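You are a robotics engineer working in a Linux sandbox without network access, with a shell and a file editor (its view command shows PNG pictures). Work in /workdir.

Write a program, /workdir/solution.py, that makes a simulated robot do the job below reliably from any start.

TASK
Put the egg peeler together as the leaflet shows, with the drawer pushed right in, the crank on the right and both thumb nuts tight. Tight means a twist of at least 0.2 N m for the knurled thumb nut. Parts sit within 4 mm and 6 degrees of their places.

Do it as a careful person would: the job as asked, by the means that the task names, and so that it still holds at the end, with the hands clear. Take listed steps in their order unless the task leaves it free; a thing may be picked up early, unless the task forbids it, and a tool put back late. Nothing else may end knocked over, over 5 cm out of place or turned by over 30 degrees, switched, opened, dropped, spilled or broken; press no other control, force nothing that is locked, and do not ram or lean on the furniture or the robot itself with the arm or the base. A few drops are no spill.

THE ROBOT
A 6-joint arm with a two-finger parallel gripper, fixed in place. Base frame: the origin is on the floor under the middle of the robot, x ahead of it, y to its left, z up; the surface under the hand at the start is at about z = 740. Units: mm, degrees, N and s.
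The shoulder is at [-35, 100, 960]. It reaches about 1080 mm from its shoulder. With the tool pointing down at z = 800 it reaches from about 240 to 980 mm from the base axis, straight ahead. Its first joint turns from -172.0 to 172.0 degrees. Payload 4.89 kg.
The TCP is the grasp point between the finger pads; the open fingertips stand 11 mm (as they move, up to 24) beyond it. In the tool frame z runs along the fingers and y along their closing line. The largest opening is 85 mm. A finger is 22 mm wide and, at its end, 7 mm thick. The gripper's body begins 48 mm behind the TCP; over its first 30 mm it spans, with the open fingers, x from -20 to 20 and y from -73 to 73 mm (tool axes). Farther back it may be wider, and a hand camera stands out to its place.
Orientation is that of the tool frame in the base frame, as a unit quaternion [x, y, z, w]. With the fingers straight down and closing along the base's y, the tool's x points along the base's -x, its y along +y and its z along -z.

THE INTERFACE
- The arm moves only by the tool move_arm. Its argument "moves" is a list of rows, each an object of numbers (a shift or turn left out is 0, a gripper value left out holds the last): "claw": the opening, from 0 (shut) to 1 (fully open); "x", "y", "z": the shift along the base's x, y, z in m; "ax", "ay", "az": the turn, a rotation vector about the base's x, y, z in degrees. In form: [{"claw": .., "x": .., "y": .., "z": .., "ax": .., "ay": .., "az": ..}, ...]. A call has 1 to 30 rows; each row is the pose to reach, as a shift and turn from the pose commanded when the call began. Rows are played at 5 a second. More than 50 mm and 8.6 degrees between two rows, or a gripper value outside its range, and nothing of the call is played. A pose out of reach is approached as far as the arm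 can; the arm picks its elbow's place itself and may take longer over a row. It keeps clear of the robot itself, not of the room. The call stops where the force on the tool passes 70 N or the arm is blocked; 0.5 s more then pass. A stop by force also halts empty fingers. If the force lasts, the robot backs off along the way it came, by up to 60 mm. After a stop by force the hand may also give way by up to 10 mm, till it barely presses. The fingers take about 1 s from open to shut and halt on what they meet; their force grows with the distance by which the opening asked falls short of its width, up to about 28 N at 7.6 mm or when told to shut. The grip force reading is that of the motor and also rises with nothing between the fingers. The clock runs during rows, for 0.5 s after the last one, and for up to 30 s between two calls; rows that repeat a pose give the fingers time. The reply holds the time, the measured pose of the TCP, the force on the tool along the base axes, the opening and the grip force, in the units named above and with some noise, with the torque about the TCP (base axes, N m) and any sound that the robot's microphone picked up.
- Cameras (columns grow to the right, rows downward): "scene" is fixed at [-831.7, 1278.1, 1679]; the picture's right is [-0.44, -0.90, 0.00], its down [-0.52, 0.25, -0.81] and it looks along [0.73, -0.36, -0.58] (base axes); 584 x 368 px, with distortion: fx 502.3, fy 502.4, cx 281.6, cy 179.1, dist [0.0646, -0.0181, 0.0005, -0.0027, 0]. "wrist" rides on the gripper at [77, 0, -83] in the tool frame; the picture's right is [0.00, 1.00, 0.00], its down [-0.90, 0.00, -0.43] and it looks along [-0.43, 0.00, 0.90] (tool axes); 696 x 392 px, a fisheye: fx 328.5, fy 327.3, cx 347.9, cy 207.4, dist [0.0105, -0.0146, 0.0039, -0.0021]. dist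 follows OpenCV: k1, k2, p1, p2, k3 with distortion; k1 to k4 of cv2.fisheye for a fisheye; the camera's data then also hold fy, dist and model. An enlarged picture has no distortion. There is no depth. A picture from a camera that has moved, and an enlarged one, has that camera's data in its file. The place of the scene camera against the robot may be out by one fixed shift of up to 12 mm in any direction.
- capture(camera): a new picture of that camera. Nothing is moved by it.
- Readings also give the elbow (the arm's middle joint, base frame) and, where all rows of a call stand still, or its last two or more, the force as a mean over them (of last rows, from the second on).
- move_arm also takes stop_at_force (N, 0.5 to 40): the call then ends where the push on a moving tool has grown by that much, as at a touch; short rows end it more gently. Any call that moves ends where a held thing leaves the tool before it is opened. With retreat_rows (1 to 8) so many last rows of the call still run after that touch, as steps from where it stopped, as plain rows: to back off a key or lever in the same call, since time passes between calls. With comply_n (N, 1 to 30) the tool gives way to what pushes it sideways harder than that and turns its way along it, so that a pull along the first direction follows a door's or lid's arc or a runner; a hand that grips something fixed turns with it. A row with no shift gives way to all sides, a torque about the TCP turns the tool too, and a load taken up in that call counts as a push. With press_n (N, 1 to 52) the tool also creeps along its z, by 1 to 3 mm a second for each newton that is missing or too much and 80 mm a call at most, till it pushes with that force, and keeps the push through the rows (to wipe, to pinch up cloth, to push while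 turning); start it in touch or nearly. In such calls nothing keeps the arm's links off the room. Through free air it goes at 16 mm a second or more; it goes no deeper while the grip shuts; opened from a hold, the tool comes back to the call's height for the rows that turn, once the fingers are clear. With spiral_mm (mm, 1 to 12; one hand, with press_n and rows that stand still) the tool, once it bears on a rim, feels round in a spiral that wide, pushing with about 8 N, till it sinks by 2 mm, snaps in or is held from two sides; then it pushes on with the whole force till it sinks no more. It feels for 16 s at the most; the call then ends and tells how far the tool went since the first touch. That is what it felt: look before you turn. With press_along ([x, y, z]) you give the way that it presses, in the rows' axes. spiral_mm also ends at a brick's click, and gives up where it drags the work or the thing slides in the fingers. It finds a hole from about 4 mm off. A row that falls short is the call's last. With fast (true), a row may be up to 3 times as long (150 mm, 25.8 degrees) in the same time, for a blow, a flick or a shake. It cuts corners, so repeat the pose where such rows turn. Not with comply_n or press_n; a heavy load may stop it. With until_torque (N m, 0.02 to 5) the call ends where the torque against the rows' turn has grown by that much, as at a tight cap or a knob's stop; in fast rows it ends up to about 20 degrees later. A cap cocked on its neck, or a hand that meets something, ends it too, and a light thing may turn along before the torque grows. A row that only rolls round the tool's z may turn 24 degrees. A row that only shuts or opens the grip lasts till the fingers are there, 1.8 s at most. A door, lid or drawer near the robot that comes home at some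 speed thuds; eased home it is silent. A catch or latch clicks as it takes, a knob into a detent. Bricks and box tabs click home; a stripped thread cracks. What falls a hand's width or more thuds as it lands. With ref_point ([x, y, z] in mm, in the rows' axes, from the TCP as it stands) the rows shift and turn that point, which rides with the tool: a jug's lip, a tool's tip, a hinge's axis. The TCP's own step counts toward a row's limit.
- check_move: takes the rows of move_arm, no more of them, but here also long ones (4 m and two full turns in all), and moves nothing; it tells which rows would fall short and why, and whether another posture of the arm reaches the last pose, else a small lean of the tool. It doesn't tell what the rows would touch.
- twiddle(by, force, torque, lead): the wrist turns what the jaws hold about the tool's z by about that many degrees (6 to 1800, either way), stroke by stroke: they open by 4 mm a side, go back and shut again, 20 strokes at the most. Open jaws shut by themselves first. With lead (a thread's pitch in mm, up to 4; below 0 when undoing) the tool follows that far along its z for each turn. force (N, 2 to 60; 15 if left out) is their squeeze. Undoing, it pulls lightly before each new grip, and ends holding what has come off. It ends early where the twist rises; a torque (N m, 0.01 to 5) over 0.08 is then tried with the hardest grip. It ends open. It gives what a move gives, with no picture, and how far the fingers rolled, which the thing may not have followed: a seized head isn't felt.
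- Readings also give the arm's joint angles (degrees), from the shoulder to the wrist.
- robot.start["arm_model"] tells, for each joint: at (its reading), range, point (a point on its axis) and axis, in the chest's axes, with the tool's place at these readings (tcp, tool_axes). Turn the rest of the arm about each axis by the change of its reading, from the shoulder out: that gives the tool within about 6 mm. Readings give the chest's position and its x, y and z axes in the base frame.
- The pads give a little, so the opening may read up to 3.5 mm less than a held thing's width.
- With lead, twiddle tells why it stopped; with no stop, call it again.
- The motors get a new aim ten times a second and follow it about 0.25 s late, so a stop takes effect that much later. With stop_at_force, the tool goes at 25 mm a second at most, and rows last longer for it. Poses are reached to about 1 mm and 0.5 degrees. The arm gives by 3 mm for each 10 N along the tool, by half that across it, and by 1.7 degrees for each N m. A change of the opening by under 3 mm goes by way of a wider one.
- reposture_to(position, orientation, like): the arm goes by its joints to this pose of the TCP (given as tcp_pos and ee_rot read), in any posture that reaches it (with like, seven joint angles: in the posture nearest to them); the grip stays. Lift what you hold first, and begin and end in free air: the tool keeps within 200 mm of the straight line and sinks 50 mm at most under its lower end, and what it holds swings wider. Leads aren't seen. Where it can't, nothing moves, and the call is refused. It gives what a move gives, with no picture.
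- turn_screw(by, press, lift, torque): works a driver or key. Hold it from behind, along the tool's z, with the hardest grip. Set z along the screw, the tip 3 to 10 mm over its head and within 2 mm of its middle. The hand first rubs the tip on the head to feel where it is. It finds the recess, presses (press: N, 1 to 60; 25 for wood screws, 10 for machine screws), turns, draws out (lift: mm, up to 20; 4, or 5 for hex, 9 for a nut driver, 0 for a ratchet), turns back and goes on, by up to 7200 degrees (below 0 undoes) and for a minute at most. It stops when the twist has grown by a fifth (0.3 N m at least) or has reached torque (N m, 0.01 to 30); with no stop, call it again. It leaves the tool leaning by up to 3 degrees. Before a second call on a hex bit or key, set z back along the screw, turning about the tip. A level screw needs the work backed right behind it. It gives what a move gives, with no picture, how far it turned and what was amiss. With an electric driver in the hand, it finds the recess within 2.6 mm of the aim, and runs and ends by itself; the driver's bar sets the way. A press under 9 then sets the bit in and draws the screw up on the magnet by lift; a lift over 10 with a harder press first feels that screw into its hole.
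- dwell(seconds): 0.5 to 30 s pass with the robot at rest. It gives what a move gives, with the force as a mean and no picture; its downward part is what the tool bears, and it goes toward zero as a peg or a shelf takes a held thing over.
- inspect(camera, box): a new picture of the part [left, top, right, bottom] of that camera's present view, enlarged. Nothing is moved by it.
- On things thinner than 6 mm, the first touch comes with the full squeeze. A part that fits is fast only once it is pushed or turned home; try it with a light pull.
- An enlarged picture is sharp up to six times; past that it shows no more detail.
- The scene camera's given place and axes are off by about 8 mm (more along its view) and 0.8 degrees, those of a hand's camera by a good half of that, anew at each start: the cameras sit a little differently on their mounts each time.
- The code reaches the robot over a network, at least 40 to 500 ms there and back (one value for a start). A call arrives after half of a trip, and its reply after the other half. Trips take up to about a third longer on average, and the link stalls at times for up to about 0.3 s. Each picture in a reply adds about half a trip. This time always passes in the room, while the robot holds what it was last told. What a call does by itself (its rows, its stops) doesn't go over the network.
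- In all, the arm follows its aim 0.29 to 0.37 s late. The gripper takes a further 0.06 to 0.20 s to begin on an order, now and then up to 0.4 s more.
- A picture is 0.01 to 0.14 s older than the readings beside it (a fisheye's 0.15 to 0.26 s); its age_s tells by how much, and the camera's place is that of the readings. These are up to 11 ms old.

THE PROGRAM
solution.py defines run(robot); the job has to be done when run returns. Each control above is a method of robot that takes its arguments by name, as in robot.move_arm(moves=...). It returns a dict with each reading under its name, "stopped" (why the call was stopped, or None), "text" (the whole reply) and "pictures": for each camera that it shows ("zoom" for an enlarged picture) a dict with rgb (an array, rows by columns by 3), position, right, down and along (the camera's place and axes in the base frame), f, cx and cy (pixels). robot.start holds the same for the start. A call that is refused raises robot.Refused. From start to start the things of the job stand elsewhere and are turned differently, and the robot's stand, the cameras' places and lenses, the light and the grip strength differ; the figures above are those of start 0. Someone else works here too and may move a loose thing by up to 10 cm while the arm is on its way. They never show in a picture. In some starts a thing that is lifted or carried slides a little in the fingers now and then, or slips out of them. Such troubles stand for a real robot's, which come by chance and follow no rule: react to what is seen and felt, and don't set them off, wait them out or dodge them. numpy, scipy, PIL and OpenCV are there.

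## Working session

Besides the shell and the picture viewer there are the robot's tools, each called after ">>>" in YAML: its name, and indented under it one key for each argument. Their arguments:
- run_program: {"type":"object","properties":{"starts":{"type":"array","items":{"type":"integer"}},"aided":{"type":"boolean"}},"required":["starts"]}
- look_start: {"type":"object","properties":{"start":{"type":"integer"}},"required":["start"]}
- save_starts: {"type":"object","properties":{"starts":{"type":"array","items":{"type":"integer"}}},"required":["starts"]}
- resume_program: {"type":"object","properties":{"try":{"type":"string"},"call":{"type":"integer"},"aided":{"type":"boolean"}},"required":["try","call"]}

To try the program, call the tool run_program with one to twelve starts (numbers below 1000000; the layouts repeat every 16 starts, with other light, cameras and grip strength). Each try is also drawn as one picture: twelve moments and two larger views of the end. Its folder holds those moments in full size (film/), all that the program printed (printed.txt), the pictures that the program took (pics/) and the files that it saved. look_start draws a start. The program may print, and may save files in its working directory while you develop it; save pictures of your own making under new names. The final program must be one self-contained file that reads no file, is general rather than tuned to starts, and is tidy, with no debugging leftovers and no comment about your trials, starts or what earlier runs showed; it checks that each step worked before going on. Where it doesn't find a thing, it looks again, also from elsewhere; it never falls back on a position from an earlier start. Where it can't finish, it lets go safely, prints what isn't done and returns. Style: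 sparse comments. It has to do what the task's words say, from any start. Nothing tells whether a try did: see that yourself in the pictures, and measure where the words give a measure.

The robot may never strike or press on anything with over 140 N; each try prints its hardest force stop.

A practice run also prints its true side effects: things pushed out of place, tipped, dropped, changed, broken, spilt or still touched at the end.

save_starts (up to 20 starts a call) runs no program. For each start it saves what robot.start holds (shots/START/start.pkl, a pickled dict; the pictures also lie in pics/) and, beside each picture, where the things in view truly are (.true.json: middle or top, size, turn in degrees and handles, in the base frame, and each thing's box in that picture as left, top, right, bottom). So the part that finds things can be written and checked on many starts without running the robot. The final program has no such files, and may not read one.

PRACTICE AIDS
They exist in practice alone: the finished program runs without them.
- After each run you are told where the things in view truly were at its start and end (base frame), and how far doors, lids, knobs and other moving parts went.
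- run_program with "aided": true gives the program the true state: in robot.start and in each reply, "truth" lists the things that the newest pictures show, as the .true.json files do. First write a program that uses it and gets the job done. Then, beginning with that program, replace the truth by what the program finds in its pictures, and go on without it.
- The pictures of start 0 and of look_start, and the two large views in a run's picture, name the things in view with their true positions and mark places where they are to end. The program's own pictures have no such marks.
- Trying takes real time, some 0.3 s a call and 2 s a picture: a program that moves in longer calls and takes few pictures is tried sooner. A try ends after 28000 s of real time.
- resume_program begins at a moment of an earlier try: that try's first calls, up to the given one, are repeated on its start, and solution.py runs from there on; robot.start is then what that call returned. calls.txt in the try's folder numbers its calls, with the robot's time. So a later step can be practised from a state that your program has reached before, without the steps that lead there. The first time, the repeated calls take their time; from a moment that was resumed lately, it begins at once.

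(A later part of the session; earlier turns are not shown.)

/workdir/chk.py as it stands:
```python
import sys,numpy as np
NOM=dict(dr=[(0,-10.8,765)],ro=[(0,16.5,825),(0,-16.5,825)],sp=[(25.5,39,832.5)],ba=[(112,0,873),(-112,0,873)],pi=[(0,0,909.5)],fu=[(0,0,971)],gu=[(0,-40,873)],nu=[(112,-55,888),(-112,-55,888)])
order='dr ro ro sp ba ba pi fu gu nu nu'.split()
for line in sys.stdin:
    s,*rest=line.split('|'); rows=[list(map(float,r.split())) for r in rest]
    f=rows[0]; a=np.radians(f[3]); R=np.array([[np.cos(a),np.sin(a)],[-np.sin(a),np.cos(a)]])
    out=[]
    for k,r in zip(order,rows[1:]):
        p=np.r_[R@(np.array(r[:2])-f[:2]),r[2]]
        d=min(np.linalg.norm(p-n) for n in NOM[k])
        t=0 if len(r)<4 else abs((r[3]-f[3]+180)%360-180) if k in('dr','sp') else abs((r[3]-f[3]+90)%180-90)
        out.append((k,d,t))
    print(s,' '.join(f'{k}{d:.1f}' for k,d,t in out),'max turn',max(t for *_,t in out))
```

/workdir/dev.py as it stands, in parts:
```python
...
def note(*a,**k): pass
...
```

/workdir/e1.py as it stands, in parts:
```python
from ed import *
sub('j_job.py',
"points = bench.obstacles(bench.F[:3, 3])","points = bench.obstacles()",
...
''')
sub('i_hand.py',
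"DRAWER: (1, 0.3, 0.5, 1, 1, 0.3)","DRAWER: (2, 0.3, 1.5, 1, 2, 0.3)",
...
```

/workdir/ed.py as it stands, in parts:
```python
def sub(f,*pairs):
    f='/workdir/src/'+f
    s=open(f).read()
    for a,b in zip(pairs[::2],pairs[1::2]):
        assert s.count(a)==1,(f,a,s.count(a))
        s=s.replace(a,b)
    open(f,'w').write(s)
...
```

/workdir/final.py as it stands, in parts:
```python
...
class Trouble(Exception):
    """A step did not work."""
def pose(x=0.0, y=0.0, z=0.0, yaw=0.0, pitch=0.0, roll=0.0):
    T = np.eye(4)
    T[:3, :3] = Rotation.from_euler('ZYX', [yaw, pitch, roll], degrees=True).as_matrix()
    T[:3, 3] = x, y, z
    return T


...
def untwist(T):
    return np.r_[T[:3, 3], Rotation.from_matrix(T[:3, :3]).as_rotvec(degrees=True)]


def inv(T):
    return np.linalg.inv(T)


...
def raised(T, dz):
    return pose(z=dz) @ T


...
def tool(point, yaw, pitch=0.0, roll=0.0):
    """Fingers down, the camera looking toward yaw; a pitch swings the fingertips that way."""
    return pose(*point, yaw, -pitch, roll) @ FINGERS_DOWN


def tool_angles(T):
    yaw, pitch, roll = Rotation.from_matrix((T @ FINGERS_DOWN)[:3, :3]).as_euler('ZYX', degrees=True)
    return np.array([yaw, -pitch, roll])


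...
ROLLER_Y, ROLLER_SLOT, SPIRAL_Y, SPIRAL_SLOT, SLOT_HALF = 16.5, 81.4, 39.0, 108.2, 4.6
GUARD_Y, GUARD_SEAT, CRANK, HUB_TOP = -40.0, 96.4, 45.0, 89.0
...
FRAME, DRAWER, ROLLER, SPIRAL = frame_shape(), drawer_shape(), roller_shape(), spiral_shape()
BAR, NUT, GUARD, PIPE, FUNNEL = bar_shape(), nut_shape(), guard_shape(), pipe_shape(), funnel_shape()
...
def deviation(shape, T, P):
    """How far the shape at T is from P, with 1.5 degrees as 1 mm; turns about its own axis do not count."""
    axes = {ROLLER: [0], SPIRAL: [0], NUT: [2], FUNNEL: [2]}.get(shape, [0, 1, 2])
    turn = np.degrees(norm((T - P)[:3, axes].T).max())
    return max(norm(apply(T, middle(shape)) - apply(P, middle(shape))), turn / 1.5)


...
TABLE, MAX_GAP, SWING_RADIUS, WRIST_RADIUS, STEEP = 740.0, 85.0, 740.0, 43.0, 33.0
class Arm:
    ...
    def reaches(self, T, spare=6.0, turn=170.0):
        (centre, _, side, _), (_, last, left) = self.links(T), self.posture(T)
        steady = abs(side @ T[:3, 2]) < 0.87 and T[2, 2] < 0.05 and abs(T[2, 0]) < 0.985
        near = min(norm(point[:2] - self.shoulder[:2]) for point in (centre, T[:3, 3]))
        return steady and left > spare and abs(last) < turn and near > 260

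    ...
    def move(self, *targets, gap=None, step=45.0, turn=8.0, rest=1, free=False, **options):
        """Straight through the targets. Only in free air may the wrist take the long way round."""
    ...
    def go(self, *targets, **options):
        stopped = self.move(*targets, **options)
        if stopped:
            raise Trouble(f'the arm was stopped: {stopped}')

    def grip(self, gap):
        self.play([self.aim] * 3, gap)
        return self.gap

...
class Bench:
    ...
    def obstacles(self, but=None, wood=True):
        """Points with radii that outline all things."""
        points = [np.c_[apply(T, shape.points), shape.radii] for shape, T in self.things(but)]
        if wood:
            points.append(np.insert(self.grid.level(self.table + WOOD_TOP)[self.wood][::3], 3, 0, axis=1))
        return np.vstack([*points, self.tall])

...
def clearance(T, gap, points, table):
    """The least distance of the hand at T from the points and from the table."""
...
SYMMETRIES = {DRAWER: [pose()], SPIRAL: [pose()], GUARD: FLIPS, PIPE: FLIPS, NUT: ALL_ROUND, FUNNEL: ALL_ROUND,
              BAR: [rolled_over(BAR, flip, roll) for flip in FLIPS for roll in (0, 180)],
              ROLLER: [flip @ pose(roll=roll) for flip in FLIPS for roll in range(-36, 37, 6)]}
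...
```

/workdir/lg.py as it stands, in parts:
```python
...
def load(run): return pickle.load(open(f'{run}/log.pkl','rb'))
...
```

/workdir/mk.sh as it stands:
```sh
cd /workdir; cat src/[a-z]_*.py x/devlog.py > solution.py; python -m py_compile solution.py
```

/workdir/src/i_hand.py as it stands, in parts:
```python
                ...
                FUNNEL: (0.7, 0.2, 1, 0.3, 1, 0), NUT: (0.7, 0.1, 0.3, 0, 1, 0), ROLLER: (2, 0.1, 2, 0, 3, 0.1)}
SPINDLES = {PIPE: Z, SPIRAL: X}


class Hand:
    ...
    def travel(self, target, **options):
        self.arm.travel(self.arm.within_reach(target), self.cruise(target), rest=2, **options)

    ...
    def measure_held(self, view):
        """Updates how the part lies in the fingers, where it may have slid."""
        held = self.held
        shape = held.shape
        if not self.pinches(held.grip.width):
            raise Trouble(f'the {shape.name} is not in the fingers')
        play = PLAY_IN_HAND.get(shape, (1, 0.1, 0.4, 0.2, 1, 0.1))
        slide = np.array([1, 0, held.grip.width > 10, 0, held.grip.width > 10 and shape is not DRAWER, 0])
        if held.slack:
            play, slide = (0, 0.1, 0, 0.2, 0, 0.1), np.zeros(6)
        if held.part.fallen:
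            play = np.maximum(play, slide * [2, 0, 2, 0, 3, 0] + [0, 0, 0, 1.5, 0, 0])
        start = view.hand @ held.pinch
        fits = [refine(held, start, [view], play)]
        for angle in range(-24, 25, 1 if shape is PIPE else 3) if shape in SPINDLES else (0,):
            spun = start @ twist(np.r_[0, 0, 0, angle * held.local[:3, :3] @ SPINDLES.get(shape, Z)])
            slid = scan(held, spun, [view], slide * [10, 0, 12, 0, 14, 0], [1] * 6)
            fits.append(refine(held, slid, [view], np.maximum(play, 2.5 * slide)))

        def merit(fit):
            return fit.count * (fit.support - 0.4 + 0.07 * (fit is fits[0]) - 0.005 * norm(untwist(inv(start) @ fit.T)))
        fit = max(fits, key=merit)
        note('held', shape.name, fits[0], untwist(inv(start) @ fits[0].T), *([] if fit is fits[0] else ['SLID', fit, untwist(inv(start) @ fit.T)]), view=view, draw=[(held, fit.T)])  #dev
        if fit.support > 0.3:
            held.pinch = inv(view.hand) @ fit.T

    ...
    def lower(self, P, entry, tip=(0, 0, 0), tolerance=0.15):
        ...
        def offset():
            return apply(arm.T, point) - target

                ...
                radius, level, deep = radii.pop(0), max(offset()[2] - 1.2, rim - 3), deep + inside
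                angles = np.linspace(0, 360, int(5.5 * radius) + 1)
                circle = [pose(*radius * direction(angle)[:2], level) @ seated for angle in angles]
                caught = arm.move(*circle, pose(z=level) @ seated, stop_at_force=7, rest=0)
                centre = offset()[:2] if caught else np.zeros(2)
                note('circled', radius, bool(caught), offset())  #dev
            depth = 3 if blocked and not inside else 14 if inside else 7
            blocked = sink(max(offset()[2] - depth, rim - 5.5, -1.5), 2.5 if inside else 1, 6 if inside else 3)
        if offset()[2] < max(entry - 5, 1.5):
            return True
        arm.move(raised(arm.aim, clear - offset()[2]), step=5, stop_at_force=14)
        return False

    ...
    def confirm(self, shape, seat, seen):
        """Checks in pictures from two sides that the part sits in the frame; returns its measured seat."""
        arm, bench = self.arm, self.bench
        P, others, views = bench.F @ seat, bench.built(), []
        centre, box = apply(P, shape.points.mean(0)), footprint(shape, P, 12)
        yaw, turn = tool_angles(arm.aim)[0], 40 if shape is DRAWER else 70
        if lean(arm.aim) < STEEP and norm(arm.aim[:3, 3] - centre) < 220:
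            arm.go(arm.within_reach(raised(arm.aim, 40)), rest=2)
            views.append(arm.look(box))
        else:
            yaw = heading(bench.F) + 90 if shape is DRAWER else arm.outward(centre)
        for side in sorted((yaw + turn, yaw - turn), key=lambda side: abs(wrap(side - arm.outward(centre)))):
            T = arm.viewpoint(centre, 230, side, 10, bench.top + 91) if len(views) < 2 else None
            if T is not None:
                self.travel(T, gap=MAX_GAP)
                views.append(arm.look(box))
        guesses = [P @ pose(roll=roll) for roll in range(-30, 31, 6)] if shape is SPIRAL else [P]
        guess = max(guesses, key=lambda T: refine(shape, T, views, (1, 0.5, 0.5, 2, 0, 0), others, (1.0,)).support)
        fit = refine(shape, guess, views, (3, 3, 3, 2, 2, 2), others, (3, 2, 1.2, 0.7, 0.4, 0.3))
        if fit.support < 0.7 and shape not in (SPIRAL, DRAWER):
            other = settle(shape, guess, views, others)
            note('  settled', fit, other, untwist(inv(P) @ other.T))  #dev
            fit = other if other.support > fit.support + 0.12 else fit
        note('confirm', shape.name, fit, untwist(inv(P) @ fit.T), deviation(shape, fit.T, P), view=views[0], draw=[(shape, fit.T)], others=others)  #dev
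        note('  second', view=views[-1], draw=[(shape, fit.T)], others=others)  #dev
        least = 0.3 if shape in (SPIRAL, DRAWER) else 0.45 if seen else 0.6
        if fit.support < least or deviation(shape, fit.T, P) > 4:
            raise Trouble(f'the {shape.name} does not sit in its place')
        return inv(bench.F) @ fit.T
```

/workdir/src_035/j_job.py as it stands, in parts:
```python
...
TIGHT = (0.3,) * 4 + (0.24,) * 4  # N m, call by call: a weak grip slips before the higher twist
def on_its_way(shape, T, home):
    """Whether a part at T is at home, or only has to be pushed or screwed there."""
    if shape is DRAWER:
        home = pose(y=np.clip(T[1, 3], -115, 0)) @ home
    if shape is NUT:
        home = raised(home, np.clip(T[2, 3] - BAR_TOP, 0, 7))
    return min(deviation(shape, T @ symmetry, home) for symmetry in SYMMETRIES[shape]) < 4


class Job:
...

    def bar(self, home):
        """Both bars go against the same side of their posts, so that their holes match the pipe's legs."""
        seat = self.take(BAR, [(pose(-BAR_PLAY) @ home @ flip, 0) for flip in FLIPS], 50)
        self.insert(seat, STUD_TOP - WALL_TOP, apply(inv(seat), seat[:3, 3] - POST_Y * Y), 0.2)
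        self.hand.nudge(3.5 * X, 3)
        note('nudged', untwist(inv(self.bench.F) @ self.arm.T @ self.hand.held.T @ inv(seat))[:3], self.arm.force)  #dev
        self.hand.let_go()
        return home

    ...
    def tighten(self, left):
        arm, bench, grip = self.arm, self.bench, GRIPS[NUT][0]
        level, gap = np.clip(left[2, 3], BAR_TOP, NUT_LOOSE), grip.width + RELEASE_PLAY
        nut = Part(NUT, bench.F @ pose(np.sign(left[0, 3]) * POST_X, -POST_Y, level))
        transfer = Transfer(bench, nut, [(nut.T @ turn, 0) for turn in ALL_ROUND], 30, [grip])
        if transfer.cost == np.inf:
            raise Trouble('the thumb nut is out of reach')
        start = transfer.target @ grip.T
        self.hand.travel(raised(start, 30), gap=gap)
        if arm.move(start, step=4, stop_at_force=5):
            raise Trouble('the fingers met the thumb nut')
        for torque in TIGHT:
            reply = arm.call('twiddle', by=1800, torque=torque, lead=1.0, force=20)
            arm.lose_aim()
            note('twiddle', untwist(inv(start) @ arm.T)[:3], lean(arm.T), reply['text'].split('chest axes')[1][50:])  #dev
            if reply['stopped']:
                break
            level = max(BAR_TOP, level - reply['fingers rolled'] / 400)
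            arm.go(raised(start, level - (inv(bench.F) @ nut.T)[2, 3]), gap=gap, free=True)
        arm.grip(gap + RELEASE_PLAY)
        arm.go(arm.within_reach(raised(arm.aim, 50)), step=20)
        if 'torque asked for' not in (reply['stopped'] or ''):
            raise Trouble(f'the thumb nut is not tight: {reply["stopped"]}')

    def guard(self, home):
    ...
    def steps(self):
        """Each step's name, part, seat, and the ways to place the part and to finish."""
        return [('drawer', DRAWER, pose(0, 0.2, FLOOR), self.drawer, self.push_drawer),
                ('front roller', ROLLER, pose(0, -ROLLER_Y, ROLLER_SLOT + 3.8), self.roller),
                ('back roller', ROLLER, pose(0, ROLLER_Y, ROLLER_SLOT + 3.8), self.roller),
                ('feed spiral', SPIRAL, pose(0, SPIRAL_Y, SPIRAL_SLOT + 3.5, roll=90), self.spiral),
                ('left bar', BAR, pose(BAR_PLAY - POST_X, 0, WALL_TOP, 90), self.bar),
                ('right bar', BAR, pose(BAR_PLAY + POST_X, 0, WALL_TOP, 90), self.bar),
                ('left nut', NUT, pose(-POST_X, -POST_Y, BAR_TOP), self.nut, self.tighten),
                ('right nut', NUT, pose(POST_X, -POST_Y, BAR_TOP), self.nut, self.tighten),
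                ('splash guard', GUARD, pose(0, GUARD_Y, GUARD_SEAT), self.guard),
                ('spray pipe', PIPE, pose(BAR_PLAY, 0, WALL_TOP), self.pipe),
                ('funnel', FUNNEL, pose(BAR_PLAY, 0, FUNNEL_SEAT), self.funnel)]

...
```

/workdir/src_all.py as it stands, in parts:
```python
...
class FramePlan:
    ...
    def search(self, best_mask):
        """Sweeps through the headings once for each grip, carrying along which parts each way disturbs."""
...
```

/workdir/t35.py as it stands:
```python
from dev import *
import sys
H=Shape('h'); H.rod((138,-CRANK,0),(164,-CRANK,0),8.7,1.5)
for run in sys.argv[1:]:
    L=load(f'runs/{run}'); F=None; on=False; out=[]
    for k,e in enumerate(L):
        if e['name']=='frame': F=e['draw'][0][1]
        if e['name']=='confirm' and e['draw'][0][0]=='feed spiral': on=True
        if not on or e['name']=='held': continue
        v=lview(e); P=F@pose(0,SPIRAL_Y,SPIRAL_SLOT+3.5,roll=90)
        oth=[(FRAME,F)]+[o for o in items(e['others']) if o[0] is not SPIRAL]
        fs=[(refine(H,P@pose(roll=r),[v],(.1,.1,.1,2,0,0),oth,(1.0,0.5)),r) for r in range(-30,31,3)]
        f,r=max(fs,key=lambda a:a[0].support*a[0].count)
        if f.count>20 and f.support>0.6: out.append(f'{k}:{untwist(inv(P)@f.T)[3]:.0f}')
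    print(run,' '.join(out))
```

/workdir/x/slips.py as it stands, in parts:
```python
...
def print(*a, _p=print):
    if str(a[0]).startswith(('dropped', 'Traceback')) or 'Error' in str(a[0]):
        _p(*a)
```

```bash
cd /workdir && python - <<'EOF'
import glob,re
n=0
for f in sorted(glob.glob('runs/0[23]*/log.txt')):
    last=None
    for l in open(f):
        m=re.search(r'sunk (\w+) \[(.*?)\]',l)
        if m: last=float(m[2].split()[2])
        if 'STEP' in l: last=None
        if ' confirm ' in l and last is not None:
            n+=1
            if last>3: print(f[5:-8],last,l[13:110].strip())
print(n)
EOF
```

```text
020_start105 7.96 onfirm bearing bar <0.97 n397> [ 0.95  0.73  0.37  0.43 -0.05  0.2 ] 1.22 #27
026_start110 5.33 onfirm rubber roller <0.96 n386> [-4.4   0.25  0.91 -0.   -0.22  0.  ] 4.50 #8
026_start110 7.45 onfirm rubber roller <0.95 n416> [-0.26  0.14  0.92 -0.    0.05  0.05] 0.96 #22
026_start115 6.14 onfirm splash guard <0.94 n384> [ 1.02  0.5  -0.49  0.49 -0.07 -0.12] 1.10 #51
030_start120 17.74 onfirm splash guard <0.90 n385> [1.33 0.27 0.01 0.47 0.16 0.14] 1.44 #46
032_start33 23.69 onfirm bearing bar <0.52 n444> [ 1.23 -0.03 14.18 -8.52  4.18  0.12] 14.23 #48
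032_start33 20.96 onfirm bearing bar <0.35 n429> [ 0.48 -0.43  0.17 -1.42 -1.31  0.69] 1.29 #61
032_start33 20.78 onfirm bearing bar <0.30 n394> [ 0.69  0.6   1.29  0.13 -0.64  0.81] 1.54 #70
032_start33 19.87 onfirm bearing bar <0.33 n437> [ 0.32  0.11  0.87 -0.89 -0.68  0.37] 0.93 #83
032_start33 19.99 onfirm bearing bar <0.43 n430> [ 1.17 -0.33  6.84 -6.52 -6.16  0.32] 6.78 #92
032_start47 16.15 onfirm splash guard <0.80 n382> [ 1.5   0.06 -0.15 -0.12 -0.06  0.01] 1.47 #62
033_start45 3.13 onfirm feed spiral <0.42 n775> [-0.36  0.66 -0.47 22.83 -0.04 -0.26] 0.82 #28
033_start54 3.85 onfirm rubber roller <0.93 n387> [-2.74  0.36  1.3  -0.   -0.14 -0.02] 3.06 #8
034_start47 16.27 onfirm splash guard <0.82 n380> [ 1.96  0.65 -0.74  0.36 -0.03 -0.01] 2.12 #13
035_start130 18.1 onfirm splash guard <0.95 n381> [-1.87  0.22 -0.19  0.34 -0.13 -0.12] 1.96 #70
035_start132 4.05 onfirm feed spiral <0.51 n771> [  0.3   -0.18  -0.6  -16.82   0.36   0.49] 0.82 #18
035_start133 3.62 onfirm feed spiral <0.51 n760> [ -0.19   0.04  -0.28 -14.08   0.3   -0.87] 0.61 #18
035_start133 10.28 onfirm spray pipe <0.59 n480> [-5.16 -2.4   0.58  7.1   1.39 -4.44] 9.09 #53
372
```

```bash
cd /workdir && python - <<'EOF'
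from ed import *
sub('i_hand.py', 
"""        for angle in range(-24, 25, 1 if shape is PIPE else 3) if shape in SPINDLES else (0,):
""", """        may_have_spun = shape in SPINDLES and fits[0].support < 0.8
        for angle in range(-24, 25, 1 if shape is PIPE else 3) if may_have_spun else (0,):
""",
"""        if offset()[2] < max(entry - 5, 1.5):
""", """        if offset()[2] < np.clip(entry - 5, 1.5, entry / 2 + held.slack):
""",
"deviation(shape, fit.T, P) > 4:", "deviation(shape, fit.T, P) > TOLERANCE:",
"SPINDLES = {PIPE: Z, SPIRAL: X}\n", "SPINDLES = {PIPE: Z, SPIRAL: X}\nTOLERANCE = 3.6\n")
sub('j_job.py',
"for symmetry in SYMMETRIES[shape]) < 4", "for symmetry in SYMMETRIES[shape]) < TOLERANCE - 0.3",
"""        if 'torque asked for' not in (reply['stopped'] or ''):
            raise Trouble(f'the thumb nut is not tight: {reply["stopped"]}')
""", """        why = reply['stopped'] or 'it goes on turning'
        reached = re.search(r'at about ([\\d.]+) N m', why)
        if 'torque asked for' not in why and not (reached and float(reached[1]) >= TIGHT[-1]):
            raise Trouble(f'the thumb nut is not tight: {why}')
""",
"""    def bar(self, home):
""", """    def still_crank(self, left):
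        \"\"\"Brings the swinging crank to rest straight down between the nearly shut fingers, where they have room.\"\"\"
        arm, bench = self.arm, self.bench
        handle, points = (155, SPIRAL_Y, SPIRAL_SLOT + 3.5 - CRANK), bench.obstacles()
        poses = [bench.F @ tool(handle, yaw, pitch) @ pose(z=-17) for yaw, pitch in ((180, 8), (180, 0), (0, -10))]
        for T in poses:
            if arm.reaches(T) and arm.reaches(raised(T, 70)) and clearance(T, MAX_GAP, points, bench.table) > 6:
                self.hand.travel(raised(T, 70), gap=MAX_GAP)
                if not arm.move(T, step=5, stop_at_force=6):
                    for gap in (40, 25, 19, 19, 40):
                        arm.grip(gap)
                        note('crank', gap, arm.gap, arm.force, untwist(inv(T) @ arm.T)[:3], tool_angles(inv(bench.F) @ T))  #dev
                arm.go(raised(T, 70), step=15)
                return

    def bar(self, home):
""",
"roll=90), self.spiral),", "roll=90), self.spiral, self.still_crank),")
EOF
sh mkf.sh; python lint.py final.py | tail -1; sh mk.sh; cat t7.py | head -30; python - <<'EOF'
import pickle
d=pickle.load(open('/workdir/v/finalF.pkl','rb')); print(type(d), list(d)[:20] if isinstance(d,dict) else len(d))
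EOF
```

```text
long lines []
from dev import *
class R: pass
def bench_of(s):
    d=pickle.load(open(f'v/sv{s}.pkl','rb')); r=R(); r.start=pickle.load(open(f'shots/{s%16}/start.pkl','rb'))
    arm=Arm(r); b=Bench(arm); b.F=d['F']; b.loose=[Part(SH[n],T) for n,T in d['parts']]; b.grid=Grid([d['mid']],620,3)
    log,_=load(f"runs/010_start{s}"); b.views=[xview(l,d['mount']) for l in log if l[0]=='survey']
    b.map_table(Survey(b.views,b.table,d['mid'])); b.truth=d['truth']; return b
def picture(b):
    G=b.grid; im=np.zeros((*G.size,3),np.uint8); im[b.open]=150; im[b.wood]=(200,120,40); im[b.unknown]=(90,0,90)
    b.P=lambda p:cv2.convexHull(np.rint((p[:,:2]-G.low)/3).astype(np.int32)[:,::-1].copy())
    for sh,T in b.loose: cv2.polylines(im,[b.P(footprint(sh,T))],True,(0,255,0))
    cv2.polylines(im,[b.P(footprint(FRAME,b.F))],True,(0,200,255))
    for t in b.truth:
        if 'leaf' in t['name']: cv2.polylines(im,[b.P(apply(pose(*t['centre'],t['yaw']),rectangle((-210,210),(-96,96))))],True,(255,0,0))
    return im
SS=[32,33,34,35,36,37,40,42,43,45,46,47]
<class 'dict'> [0, 1, 2, 3, 4, 5, 6, 7, 8, 9, 10, 11, 14, 15, 12]
```

>>> run_program:
  starts: [134,135,136,137,138,139,140,141]

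```text
start 134: the program ran to its end; ended at 1072 s after 355 calls; force stops 0; side effects: none; picture: runs/037_start134/film.png
truly, at the start (base frame, mm): egg peeler frame middle [332.0, 728.0, 817.0], turned -89.0 degrees; shell drawer middle [48.0, 613.0, 757.0], turned 138.0 degrees; rubber roller middle [-54.0, 811.0, 761.0], turned 42.0 degrees; rubber roller middle [-11.0, 763.0, 761.0], turned 42.0 degrees; feed spiral with crank middle [-115.0, 912.0, 752.0], turned 33.0 degrees; bearing bar middle [237.0, 523.0, 748.0], turned -59.0 degrees; bearing bar middle [265.0, 419.0, 748.0], turned -36.0 degrees; copper spray pipe middle [449.0, 410.0, 790.0], turned 49.0 degrees; water funnel middle [440.0, 517.0, 778.0], turned -24.0 degrees; splash guard middle [518.0, 350.0, 783.0], turned 49.0 degrees; knurled thumb nut middle [320.0, 498.0, 747.0], turned -38.0 degrees; knurled thumb nut middle [386.0, 434.0, 747.0], turned -64.0 degrees; funnel block middle [440.0, 517.0, 750.0], turned -24.0 degrees; drying stand middle [483.0, 380.0, 752.0], turned -41.0 degrees
truly, at the end (base frame, mm): egg peeler frame middle [332.0, 728.0, 817.0], turned -89.0 degrees; shell drawer middle [321.0, 731.0, 765.0], turned -89.0 degrees; rubber roller middle [349.0, 728.0, 825.0], turned 91.0 degrees; rubber roller middle [316.0, 729.0, 825.0], turned 91.0 degrees; feed spiral with crank middle [373.0, 707.0, 833.0], turned -89.0 degrees; bearing bar middle [334.0, 616.0, 873.0], turned -89.0 degrees; bearing bar middle [330.0, 840.0, 873.0], turned -89.0 degrees; copper spray pipe middle [332.0, 728.0, 910.0], turned 91.0 degrees; water funnel middle [332.0, 729.0, 971.0], turned -8.0 degrees; splash guard middle [293.0, 729.0, 873.0],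 turned 91.0 degrees; knurled thumb nut middle [275.0, 839.0, 888.0], turned -46.0 degrees; knurled thumb nut middle [279.0, 616.0, 888.0], turned -136.0 degrees
drawer: it slipped out of the fingers
The egg peeler is put together.

start 135: the program ran to its end; ended at 998 s after 327 calls; force stops 0; side effects: none; picture: runs/037_start135/film.png
truly, at the start (base frame, mm): egg peeler frame middle [301.0, 719.0, 817.0], turned -47.0 degrees; shell drawer middle [144.0, 581.0, 757.0], turned 24.0 degrees; rubber roller middle [6.0, 787.0, 761.0], turned 56.0 degrees; rubber roller middle [59.0, 751.0, 761.0], turned 56.0 degrees; feed spiral with crank middle [-98.0, 948.0, 752.0], turned 46.0 degrees; bearing bar middle [220.0, 440.0, 748.0], turned -64.0 degrees; bearing bar middle [296.0, 402.0, 748.0], turned -21.0 degrees; copper spray pipe middle [414.0, 371.0, 790.0], turned 52.0 degrees; water funnel middle [431.0, 580.0, 778.0], turned -37.0 degrees; splash guard middle [487.0, 314.0, 783.0], turned 52.0 degrees; knurled thumb nut middle [373.0, 515.0, 747.0], turned -108.0 degrees; knurled thumb nut middle [481.0, 650.0, 747.0], turned -12.0 degrees; drying stand middle [450.0, 343.0, 752.0], turned -38.0 degrees
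truly, at the end (base frame, mm): egg peeler frame middle [299.0, 724.0, 817.0], turned -33.0 degrees; shell drawer middle [293.0, 714.0, 765.0], turned -33.0 degrees; rubber roller middle [307.0, 739.0, 825.0], turned 147.0 degrees; rubber roller middle [290.0, 709.0, 825.0], turned 147.0 degrees; feed spiral with crank middle [338.0, 739.0, 833.0], turned -33.0 degrees; bearing bar middle [393.0, 663.0, 873.0], turned -33.0 degrees; bearing bar middle [205.0, 784.0, 873.0], turned -33.0 degrees; copper spray pipe middle [299.0, 724.0, 910.0], turned 147.0 degrees; water funnel middle [299.0, 723.0, 971.0], turned -130.0 degrees; splash guard middle [277.0, 690.0, 873.0], turned 147.0 degrees; knurled thumb nut middle [175.0, 738.0, 888.0], turned -124.0 degrees; knurled thumb nut middle [363.0, 617.0, 888.0], turned 15.0 degrees
The egg peeler is put together.

start 136: the program ran to its end; ended at 1091 s after 380 calls; force stops 0; side effects: none; picture: runs/037_start136/film.png
truly, at the start (base frame, mm): egg peeler frame middle [733.0, 422.0, 817.0], turned 9.0 degrees; shell drawer middle [452.0, 462.0, 757.0], turned -90.0 degrees; rubber roller middle [613.0, 703.0, 761.0], turned -19.0 degrees; rubber roller middle [592.0, 643.0, 761.0], turned -19.0 degrees; feed spiral with crank middle [566.0, 850.0, 752.0], turned 8.0 degrees; bearing bar middle [457.0, 299.0, 748.0], turned 127.0 degrees; bearing bar middle [602.0, -15.0, 748.0], turned -76.0 degrees; copper spray pipe middle [581.0, 135.0, 790.0], turned -1.0 degrees; water funnel middle [594.0, 266.0, 773.0], turned 7.0 degrees; splash guard middle [580.0, 43.0, 783.0], turned -1.0 degrees; knurled thumb nut middle [744.0, 277.0, 747.0], turned 57.0 degrees; knurled thumb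 nut middle [867.0, 246.0, 747.0], turned -117.0 degrees; drying stand middle [581.0, 90.0, 752.0], turned -91.0 degrees; funnel block middle [680.0, 200.0, 750.0], turned -90.0 degrees
truly, at the end (base frame, mm): egg peeler frame middle [721.0, 446.0, 817.0], turned -80.0 degrees; shell drawer middle [710.0, 444.0, 765.0], turned -80.0 degrees; rubber roller middle [736.0, 450.0, 825.0], turned 100.0 degrees; rubber roller middle [705.0, 444.0, 825.0], turned 100.0 degrees; feed spiral with crank middle [768.0, 429.0, 833.0], turned -80.0 degrees; bearing bar middle [701.0, 555.0, 873.0], turned 100.0 degrees; bearing bar middle [740.0, 335.0, 873.0], turned -80.0 degrees; copper spray pipe middle [721.0, 445.0, 909.0], turned -80.0 degrees; water funnel middle [720.0, 445.0, 971.0], turned 17.0 degrees; splash guard middle [681.0, 439.0, 873.0], turned 100.0 degrees; knurled thumb nut middle [686.0, 326.0, 888.0], turned -37.0 degrees; knurled thumb nut middle [647.0, 547.0, 888.0], turned -166.0 degrees
drawer: the frame is not where it was turned to
The egg peeler is put together.

start 137: the program ran to its end; ended at 942 s after 311 calls; force stops 0; side effects: none; picture: runs/037_start137/film.png
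truly, at the start (base frame, mm): egg peeler frame middle [315.0, 767.0, 817.0], turned -58.0 degrees; shell drawer middle [178.0, 632.0, 757.0], turned -51.0 degrees; rubber roller middle [64.0, 884.0, 761.0], turned 51.0 degrees; rubber roller middle [114.0, 844.0, 761.0], turned 51.0 degrees; feed spiral with crank middle [-57.0, 949.0, 752.0], turned 62.0 degrees; bearing bar middle [340.0, 447.0, 748.0], turned -40.0 degrees; bearing bar middle [411.0, 416.0, 748.0], turned -52.0 degrees; copper spray pipe middle [559.0, 478.0, 790.0], turned 42.0 degrees; water funnel middle [452.0, 639.0, 773.0], turned -26.0 degrees; splash guard middle [621.0, 410.0, 783.0], turned 42.0 degrees; knurled thumb nut middle [353.0, 544.0, 747.0], turned -125.0 degrees; knurled thumb nut middle [416.0, 532.0, 747.0], turned -80.0 degrees; drying stand middle [589.0, 444.0, 752.0], turned -48.0 degrees
truly, at the end (base frame, mm): egg peeler frame middle [311.0, 770.0, 817.0], turned -29.0 degrees; shell drawer middle [306.0, 761.0, 765.0], turned -29.0 degrees; rubber roller middle [319.0, 784.0, 825.0], turned 151.0 degrees; rubber roller middle [303.0, 755.0, 825.0], turned 151.0 degrees; feed spiral with crank middle [349.0, 789.0, 833.0], turned -29.0 degrees; bearing bar middle [410.0, 716.0, 873.0], turned -29.0 degrees; bearing bar middle [213.0, 823.0, 873.0], turned -29.0 degrees; copper spray pipe middle [312.0, 770.0, 910.0], turned 151.0 degrees; water funnel middle [312.0, 769.0, 971.0], turned -114.0 degrees; splash guard middle [293.0, 735.0, 873.0], turned 151.0 degrees; knurled thumb nut middle [383.0, 668.0, 888.0], turned -135.0 degrees; knurled thumb nut middle [187.0, 776.0, 888.0], turned -91.0 degrees
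The egg peeler is put together.

start 138: the program ran to its end; ended at 1408 s after 395 calls; force stops 0; side effects: none; picture: runs/037_start138/film.png
truly, at the start (base frame, mm): egg peeler frame middle [449.0, 803.0, 817.0], turned -134.0 degrees; shell drawer middle [287.0, 645.0, 757.0], turned -47.0 degrees; rubber roller middle [73.0, 793.0, 761.0], turned 70.0 degrees; rubber roller middle [133.0, 770.0, 761.0], turned 70.0 degrees; feed spiral with crank middle [14.0, 941.0, 752.0], turned 57.0 degrees; bearing bar middle [245.0, 519.0, 748.0], turned 35.0 degrees; bearing bar middle [733.0, 385.0, 748.0], turned -63.0 degrees; copper spray pipe middle [603.0, 502.0, 790.0], turned 46.0 degrees; water funnel middle [563.0, 700.0, 773.0], turned 52.0 degrees; splash guard middle [669.0, 437.0, 783.0], turned 46.0 degrees; knurled thumb nut middle [490.0, 605.0, 747.0], turned 179.0 degrees; knurled thumb nut middle [458.0, 642.0, 747.0], turned 59.0 degrees; drying stand middle [635.0, 470.0, 752.0], turned -44.0 degrees
truly, at the end (base frame, mm): egg peeler frame middle [474.0, 733.0, 817.0], turned -67.0 degrees; shell drawer middle [464.0, 729.0, 765.0], turned -67.0 degrees; rubber roller middle [489.0, 739.0, 825.0], turned 113.0 degrees; rubber roller middle [458.0, 726.0, 825.0], turned 113.0 degrees; feed spiral with crank middle [515.0, 726.0, 833.0], turned -67.0 degrees; bearing bar middle [518.0, 629.0, 873.0], turned -67.0 degrees; bearing bar middle [430.0, 836.0, 873.0], turned -67.0 degrees; copper spray pipe middle [473.0, 732.0, 909.0], turned 113.0 degrees; water funnel middle [474.0, 732.0, 971.0], turned 74.0 degrees; splash guard middle [437.0, 719.0, 873.0], turned 113.0 degrees; knurled thumb nut middle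 [379.0, 814.0, 888.0], turned 64.0 degrees; knurled thumb nut middle [467.0, 608.0, 888.0], turned -48.0 degrees
The egg peeler is put together.

start 139: the program ran to its end; ended at 1033 s after 326 calls; force stops 0; side effects: none; picture: runs/037_start139/film.png
truly, at the start (base frame, mm): egg peeler frame middle [424.0, 782.0, 817.0], turned 4.0 degrees; shell drawer middle [270.0, 556.0, 757.0], turned 134.0 degrees; rubber roller middle [60.0, 788.0, 761.0], turned 42.0 degrees; rubber roller middle [103.0, 740.0, 761.0], turned 42.0 degrees; feed spiral with crank middle [58.0, 945.0, 752.0], turned 42.0 degrees; bearing bar middle [349.0, 426.0, 748.0], turned -47.0 degrees; bearing bar middle [389.0, 377.0, 748.0], turned -44.0 degrees; copper spray pipe middle [563.0, 464.0, 790.0], turned 49.0 degrees; water funnel middle [667.0, 301.0, 773.0], turned -65.0 degrees; splash guard middle [633.0, 404.0, 783.0], turned 49.0 degrees; knurled thumb nut middle [483.0, 521.0, 747.0], turned -101.0 degrees; knurled thumb nut middle [506.0, 627.0, 747.0], turned -12.0 degrees
truly, at the end (base frame, mm): egg peeler frame middle [400.0, 749.0, 817.0], turned -41.0 degrees; shell drawer middle [393.0, 741.0, 765.0], turned -41.0 degrees; rubber roller middle [410.0, 761.0, 825.0], turned 139.0 degrees; rubber roller middle [388.0, 737.0, 825.0], turned 139.0 degrees; feed spiral with crank middle [447.0, 766.0, 833.0], turned -41.0 degrees; bearing bar middle [316.0, 823.0, 873.0], turned -41.0 degrees; bearing bar middle [484.0, 675.0, 873.0], turned -41.0 degrees; copper spray pipe middle [401.0, 749.0, 909.0], turned 139.0 degrees; water funnel middle [401.0, 749.0, 971.0], turned -16.0 degrees; splash guard middle [373.0, 719.0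, 873.0], turned 139.0 degrees; knurled thumb nut middle [279.0, 782.0, 888.0], turned -118.0 degrees; knurled thumb nut middle [447.0, 634.0, 888.0], turned -66.0 degrees
The egg peeler is put together.

start 140: the program ran to its end; ended at 995 s after 320 calls; force stops 0; side effects: none; picture: runs/037_start140/film.png
truly, at the start (base frame, mm): egg peeler frame middle [281.0, 754.0, 817.0], turned -44.0 degrees; shell drawer middle [227.0, 522.0, 757.0], turned -51.0 degrees; rubber roller middle [61.0, 860.0, 761.0], turned 46.0 degrees; rubber roller middle [107.0, 815.0, 761.0], turned 46.0 degrees; feed spiral with crank middle [-17.0, 965.0, 752.0], turned 69.0 degrees; bearing bar middle [297.0, 399.0, 748.0], turned 134.0 degrees; bearing bar middle [348.0, 389.0, 748.0], turned 140.0 degrees; copper spray pipe middle [455.0, 422.0, 790.0], turned 47.0 degrees; water funnel middle [516.0, 660.0, 773.0], turned 160.0 degrees; splash guard middle [523.0, 359.0, 783.0], turned 47.0 degrees; knurled thumb nut middle [346.0, 587.0, 747.0], turned -96.0 degrees; knurled thumb nut middle [446.0, 490.0, 747.0], turned 108.0 degrees; drying stand middle [488.0, 391.0, 752.0], turned -43.0 degrees
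truly, at the end (base frame, mm): egg peeler frame middle [281.0, 754.0, 817.0], turned -44.0 degrees; shell drawer middle [274.0, 746.0, 765.0], turned -44.0 degrees; rubber roller middle [269.0, 743.0, 825.0], turned 136.0 degrees; rubber roller middle [292.0, 767.0, 825.0], turned 136.0 degrees; feed spiral with crank middle [323.0, 761.0, 833.0], turned -44.0 degrees; bearing bar middle [202.0, 832.0, 873.0], turned 136.0 degrees; bearing bar middle [361.0, 675.0, 873.0], turned 136.0 degrees; copper spray pipe middle [281.0, 754.0, 910.0], turned 136.0 degrees; water funnel middle [281.0, 754.0, 971.0], turned 176.0 degrees; splash guard middle [253.0, 725.0, 873.0], turned 136.0 degrees; knurled thumb nut middle [323.0, 637.0, 888.0], turned -61.0 degrees; knurled thumb nut middle [163.0, 793.0, 888.0], turned 163.0 degrees
The egg peeler is put together.

start 141: the program ran to its end; ended at 1272 s after 463 calls; force stops 0; side effects: none; picture: runs/037_start141/film.png
truly, at the start (base frame, mm): egg peeler frame middle [273.0, 675.0, 817.0], turned -36.0 degrees; shell drawer middle [161.0, 514.0, 757.0], turned -45.0 degrees; rubber roller middle [78.0, 877.0, 761.0], turned 44.0 degrees; rubber roller middle [123.0, 831.0, 761.0], turned 44.0 degrees; feed spiral with crank middle [-4.0, 930.0, 752.0], turned 40.0 degrees; bearing bar middle [276.0, 383.0, 748.0], turned -95.0 degrees; bearing bar middle [366.0, 309.0, 748.0], turned -26.0 degrees; copper spray pipe middle [495.0, 321.0, 790.0], turned 48.0 degrees; water funnel middle [370.0, 495.0, 773.0], turned 97.0 degrees; splash guard middle [563.0, 260.0, 783.0], turned 48.0 degrees; knurled thumb nut middle [482.0, 623.0, 747.0], turned 165.0 degrees; knurled thumb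 nut middle [528.0, 596.0, 747.0], turned 128.0 degrees; drying stand middle [528.0, 291.0, 752.0], turned -42.0 degrees; funnel block middle [481.0, 481.0, 750.0], turned -45.0 degrees
truly, at the end (base frame, mm): egg peeler frame middle [273.0, 675.0, 817.0], turned -36.0 degrees; shell drawer middle [267.0, 665.0, 765.0], turned -36.0 degrees; rubber roller middle [283.0, 687.0, 825.0], turned 144.0 degrees; rubber roller middle [264.0, 662.0, 825.0], turned 144.0 degrees; feed spiral with crank middle [315.0, 687.0, 833.0], turned -36.0 degrees; bearing bar middle [363.0, 609.0, 873.0], turned -36.0 degrees; bearing bar middle [183.0, 740.0, 873.0], turned -36.0 degrees; copper spray pipe middle [273.0, 675.0, 910.0], turned 144.0 degrees; water funnel middle [274.0, 675.0, 971.0], turned -179.0 degrees; splash guard middle [249.0, 642.0, 873.0], turned 144.0 degrees; knurled thumb nut middle [150.0, 696.0, 888.0], turned 149.0 degrees; knurled thumb nut middle [331.0, 564.0, 888.0], turned 110.0 degrees
spray pipe: the spray pipe does not go in
spray pipe: it slipped out of the fingers
The egg peeler is put together.
```

```bash
cd /workdir && cp solution.py sol_037.py && cp -r src src_037 && python chk.py <<'EOF'
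134|332 728 817 -89|321 731 765 -89|349 728 825 91|316 729 825 91|373 707 833 -89|334 616 873 -89|330 840 873 -89|332 728 910 91|332 729 971|293 729 873 91|275 839 888|279 616 888
135|299 724 817 -33|293 714 765 -33|307 739 825 147|290 709 825 147|338 739 833 -33|393 663 873 -33|205 784 873 -33|299 724 910 147|299 723 971|277 690 873 147|175 738 888|363 617 888
136|721 446 817 -80|710 444 765 -80|736 450 825 100|705 444 825 100|768 429 833 -80|701 555 873 100|740 335 873 -80|721 445 909 -80|720 445 971|681 439 873 100|686 326 888|647 547 888
137|311 770 817 -29|306 761 765 -29|319 784 825 151|303 755 825 151|349 789 833 -29|410 716 873 -29|213 823 873 -29|312 770 910 151|312 769 971|293 735 873 151|383 668 888|187 776 888
138|474 733 817 -67|464 729 765 -67|489 739 825 113|458 726 825 113|515 726 833 -67|518 629 873 -67|430 836 873 -67|473 732 909 113|474 732 971|437 719 873 113|379 814 888|467 608 888
139|400 749 817 -41|393 741 765 -41|410 761 825 139|388 737 825 139|447 766 833 -41|316 823 873 -41|484 675 873 -41|401 749 909 139|401 749 971|373 719 873 139|279 782 888|447 634 888
140|281 754 817 -44|274 746 765 -44|269 743 825 136|292 767 825 136|323 761 833 -44|202 832 873 136|361 675 873 136|281 754 910 136|281 754 971|253 725 873 136|323 637 888|163 793 888
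141|273 675 817 -36|267 665 765 -36|283 687 825 144|264 662 825 144|315 687 833 -36|363 609 873 -36|183 740 873 -36|273 675 910 144|274 675 971|249 642 873 144|150 696 888|331 564 888
EOF
grep -h -E " crank |confirm feed" runs/037_*/log.txt | cut -c1-130; python t35.py $(cd runs; ls -d 037_*)
```

```text
134 dr3.2 ro0.6 ro1.4 sp4.2 ba0.0 ba0.0 pi0.5 fu1.0 gu2.0 nu0.1 nu0.9 max turn 0.0
135 dr0.9 ro1.5 ro1.2 sp5.3 ba0.1 ba1.0 pi0.5 fu1.0 gu0.5 nu0.9 nu0.1 max turn 0.0
136 dr0.4 ro1.7 ro0.9 sp4.4 ba1.4 ba0.8 pi1.1 fu1.4 gu0.6 nu0.3 nu0.5 max turn 0.0
137 dr0.5 ro0.4 ro0.6 sp4.3 ba1.1 ba1.3 pi1.1 fu1.4 gu1.4 nu0.8 nu0.7 max turn 0.0
138 dr0.2 ro0.5 ro1.0 sp5.0 ba0.9 ba0.3 pi1.5 fu1.0 gu1.6 nu0.9 nu0.4 max turn 0.0
139 dr0.2 ro0.9 ro1.3 sp4.8 ba0.7 ba0.7 pi1.1 fu1.0 gu0.8 nu1.1 nu1.4 max turn 0.0
140 dr0.6 ro1.0 ro1.2 sp4.8 ba1.6 ba1.3 pi0.5 fu0.0 gu0.3 nu0.5 nu1.1 max turn 0.0
141 dr1.3 ro1.4 ro0.8 sp4.8 ba0.6 ba1.0 pi0.5 fu1.0 gu0.8 nu0.3 nu0.7 max turn 0.0
 175  400.5 crank 40 40.60 [-0.04  0.1  -0.24] [-0.49 -1.48 -2.64] [180.   8.   0.]
 176  402.2 crank 25 24.70 [ 0.17 -0.01  0.05] [-0.49 -1.48 -2.64] [180.   8.   0.]
 177  403.8 crank 19 18.90 [0.36 0.01 0.27] [-0.49 -1.48 -2.64] [180.   8.   0.]
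 178  405.2 crank 19 18.90 [ 0.08  0.1  -0.12] [-0.49 -1.48 -2.64] [180.   8.   0.]
 179  406.9 crank 40 41.10 [0.03 0.11 0.1 ] [-0.49 -1.48 -2.64] [180.   8.   0.]
 184  413.8 confirm feed spiral <0.48 n843> [ 1.07  1.66  0.14 24.05 -0.11 -0.34] 1.87 #23
 131  295.0 crank 40 40.50 [ 0.1  -0.07 -0.34] [ 0.38 -0.18  0.26] [180.   8.   0.]
 132  296.8 crank 25 25.60 [-0.09 -0.23  0.02] [ 0.38 -0.18  0.26] [180.   8.   0.]
 133  298.4 crank 19 19.50 [ 0.26 -0.14 -0.12] [ 0.38 -0.18  0.26] [180.   8.   0.]
 134  299.8 crank 19 19.50 [ 0.09  0.11 -0.07] [ 0.38 -0.18  0.26] [180.   8.   0.]
 135  301.6 crank 40 40.20 [ 0.14  0.2  -0.08] [ 0.38 -0.18  0.26] [180.   8.   0.]
 140  309.1 confirm feed spiral <0.53 n885> [-0.24  0.67 -0.13  0.2   0.06 -0.39] 0.59 #18
 180  405.9 crank 40 40.50 [ 0.04 -0.14 -0.19] [-0.27  0.1  -0.77] [180.   8.   0.]
 181  407.6 crank 25 24.70 [-0.04 -0.09 -0.25] [-0.27  0.1  -0.77] [180.   8.   0.]
 182  409.1 crank 19 18.50 [ 0.1  -0.04  0.  ] [-0.29  0.2  -0.77] [180.   8.   0.]
 183  410.4 crank 19 18.50 [-0.05 -0.05  0.22] [-0.29  0.2  -0.77] [180.   8.   0.]
 184  412.1 crank 40 41.00 [0.08 0.19 0.12] [-0.29  0.2  -0.77] [180.   8.   0.]
 189  419.4 confirm feed spiral <0.51 n891> [ 0.12  1.13  0.02  4.87 -0.1  -0.28] 1.03 #18
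 133  297.0 crank 40 40.60 [-0.05  0.17 -0.04] [0.57 0.54 0.31] [180.   8.   0.]
 134  298.7 crank 25 25.30 [ 0.2  -0.02 -0.06] [0.57 0.54 0.31] [180.   8.   0.]
 135  300.3 crank 19 19.10 [-0.14 -0.13 -0.04] [0.57 0.54 0.31] [180.   8.   0.]
 136  301.6 crank 19 19.10 [ 0.   -0.28  0.13] [0.57 0.54 0.31] [180.   8.   0.]
 137  303.3 crank 40 40.30 [-0.27 -0.03 -0.12] [0.57 0.54 0.31] [180.   8.   0.]
 142  311.1 confirm feed spiral <0.52 n818> [-0.21  0.77  0.12  0.12  0.31 -0.35] 0.67 #18
 212  550.5 crank 40 40.30 [ 0.19 -0.07  0.03] [-1.9  -1.53 -0.5 ] [180.   8.   0.]
 213  552.5 crank 25 25.10 [-0.03  0.18  0.06] [-1.9  -1.53 -0.5 ] [180.   8.   0.]
 214  554.2 crank 19 19.20 [0.25 0.   0.  ] [-1.9  -1.53 -0.5 ] [180.   8.   0.]
 215  555.8 crank 19 19.20 [-0.17  0.06 -0.12] [-1.9  -1.53 -0.5 ] [180.   8.   0.]
 216  557.9 crank 40 40.40 [-0.06  0.08 -0.31] [-1.9  -1.53 -0.5 ] [180.   8.   0.]
 221  566.6 confirm feed spiral <0.47 n893> [-0.58 -0.05 -0.12 -6.45  0.16  0.79] 0.67 #24
 133  319.1 crank 40 40.00 [-0.08  0.17  0.07] [ 0.14  0.02 -0.32] [180.   8.   0.]
 134  321.0 crank 25 25.10 [ 0.14  0.01 -0.17] [ 0.14  0.02 -0.32] [180.   8.   0.]
 135  322.7 crank 19 19.10 [-0.09 -0.08 -0.09] [ 0.14  0.02 -0.32] [180.   8.   0.]
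 136  324.1 crank 19 19.10 [ 0.09  0.09 -0.1 ] [ 0.14  0.02 -0.32] [180.   8.   0.]
 137  326.0 crank 40 39.90 [0.12 0.   0.23] [ 0.14  0.02 -0.32] [180.   8.   0.]
 142  334.6 confirm feed spiral <0.48 n854> [ 0.37  0.68  0.31 17.16  0.02 -0.44] 0.69 #18
 126  283.4 crank 40 40.00 [-0.09 -0.2  -0.12] [ 0.7  -0.41 -0.56] [180.   8.   0.]
 127  285.3 crank 25 24.80 [ 0.11 -0.02  0.15] [ 0.69 -0.41 -0.66] [180.   8.   0.]
 128  287.0 crank 19 19.00 [ 0.04 -0.05 -0.1 ] [ 0.62 -0.34 -0.65] [180.   8.   0.]
 129  288.4 crank 19 19.00 [-0.05 -0.06 -0.13] [ 0.62 -0.34 -0.65] [180.   8.   0.]
 130  290.3 crank 40 40.10 [ 0.11  0.01 -0.06] [ 0.69 -0.41 -0.66] [180.   8.   0.]
 135  298.2 confirm feed spiral <0.48 n833> [ 0.09  1.01  0.13 -0.16  0.12 -0.3 ] 0.90 #18
 128  265.1 crank 40 40.30 [-0.05  0.06  0.12] [ 0.77  2.02 -1.05] [180.   8.   0.]
 129  266.8 crank 25 24.50 [ 0.12 -0.28  0.07] [ 0.82  2.1  -1.06] [180.   8.   0.]
 130  268.3 crank 19 18.50 [0.01 0.03 0.14] [ 0.77  2.02 -1.05] [180.   8.   0.]
 131  269.6 crank 19 18.50 [-0.06  0.12  0.19] [ 0.82  2.1  -1.06] [180.   8.   0.]
 132  271.4 crank 40 40.20 [0.17 0.22 0.  ] [ 0.77  2.02 -1.05] [180.   8.   0.]
 137  278.0 confirm feed spiral <0.41 n886> [  0.57   0.61  -0.07 -23.87   0.04  -0.57] 0.69 #18
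037_start134 23:1 24:2 32:1 33:2 34:1 42:3 47:5 57:6
037_start135 18:-0 19:-0 27:0 28:1 29:-0 39:-13 40:-12 44:-14 52:-14
037_start136 18:4 27:6 28:6 29:5 41:13 44:11 47:13 54:12
037_start137 18:-0 19:1 27:0 28:0 29:-0 37:-14 38:-13 42:-14 50:-14
037_start138 24:-7 25:-6 33:-6 34:-6 35:-7 43:-10 44:-15 48:-14 51:-14 58:-14
037_start139 18:9 19:9 27:10 28:10 29:10 39:15 41:15 44:15 54:14
037_start140 18:-0 19:-0 27:0 28:-0 29:-1 39:-13 41:-13 44:-14 54:-14
037_start141 18:-15 19:-14 27:-14 28:-14 29:-13 37:-14 38:-14 42:-14 56:-10
```

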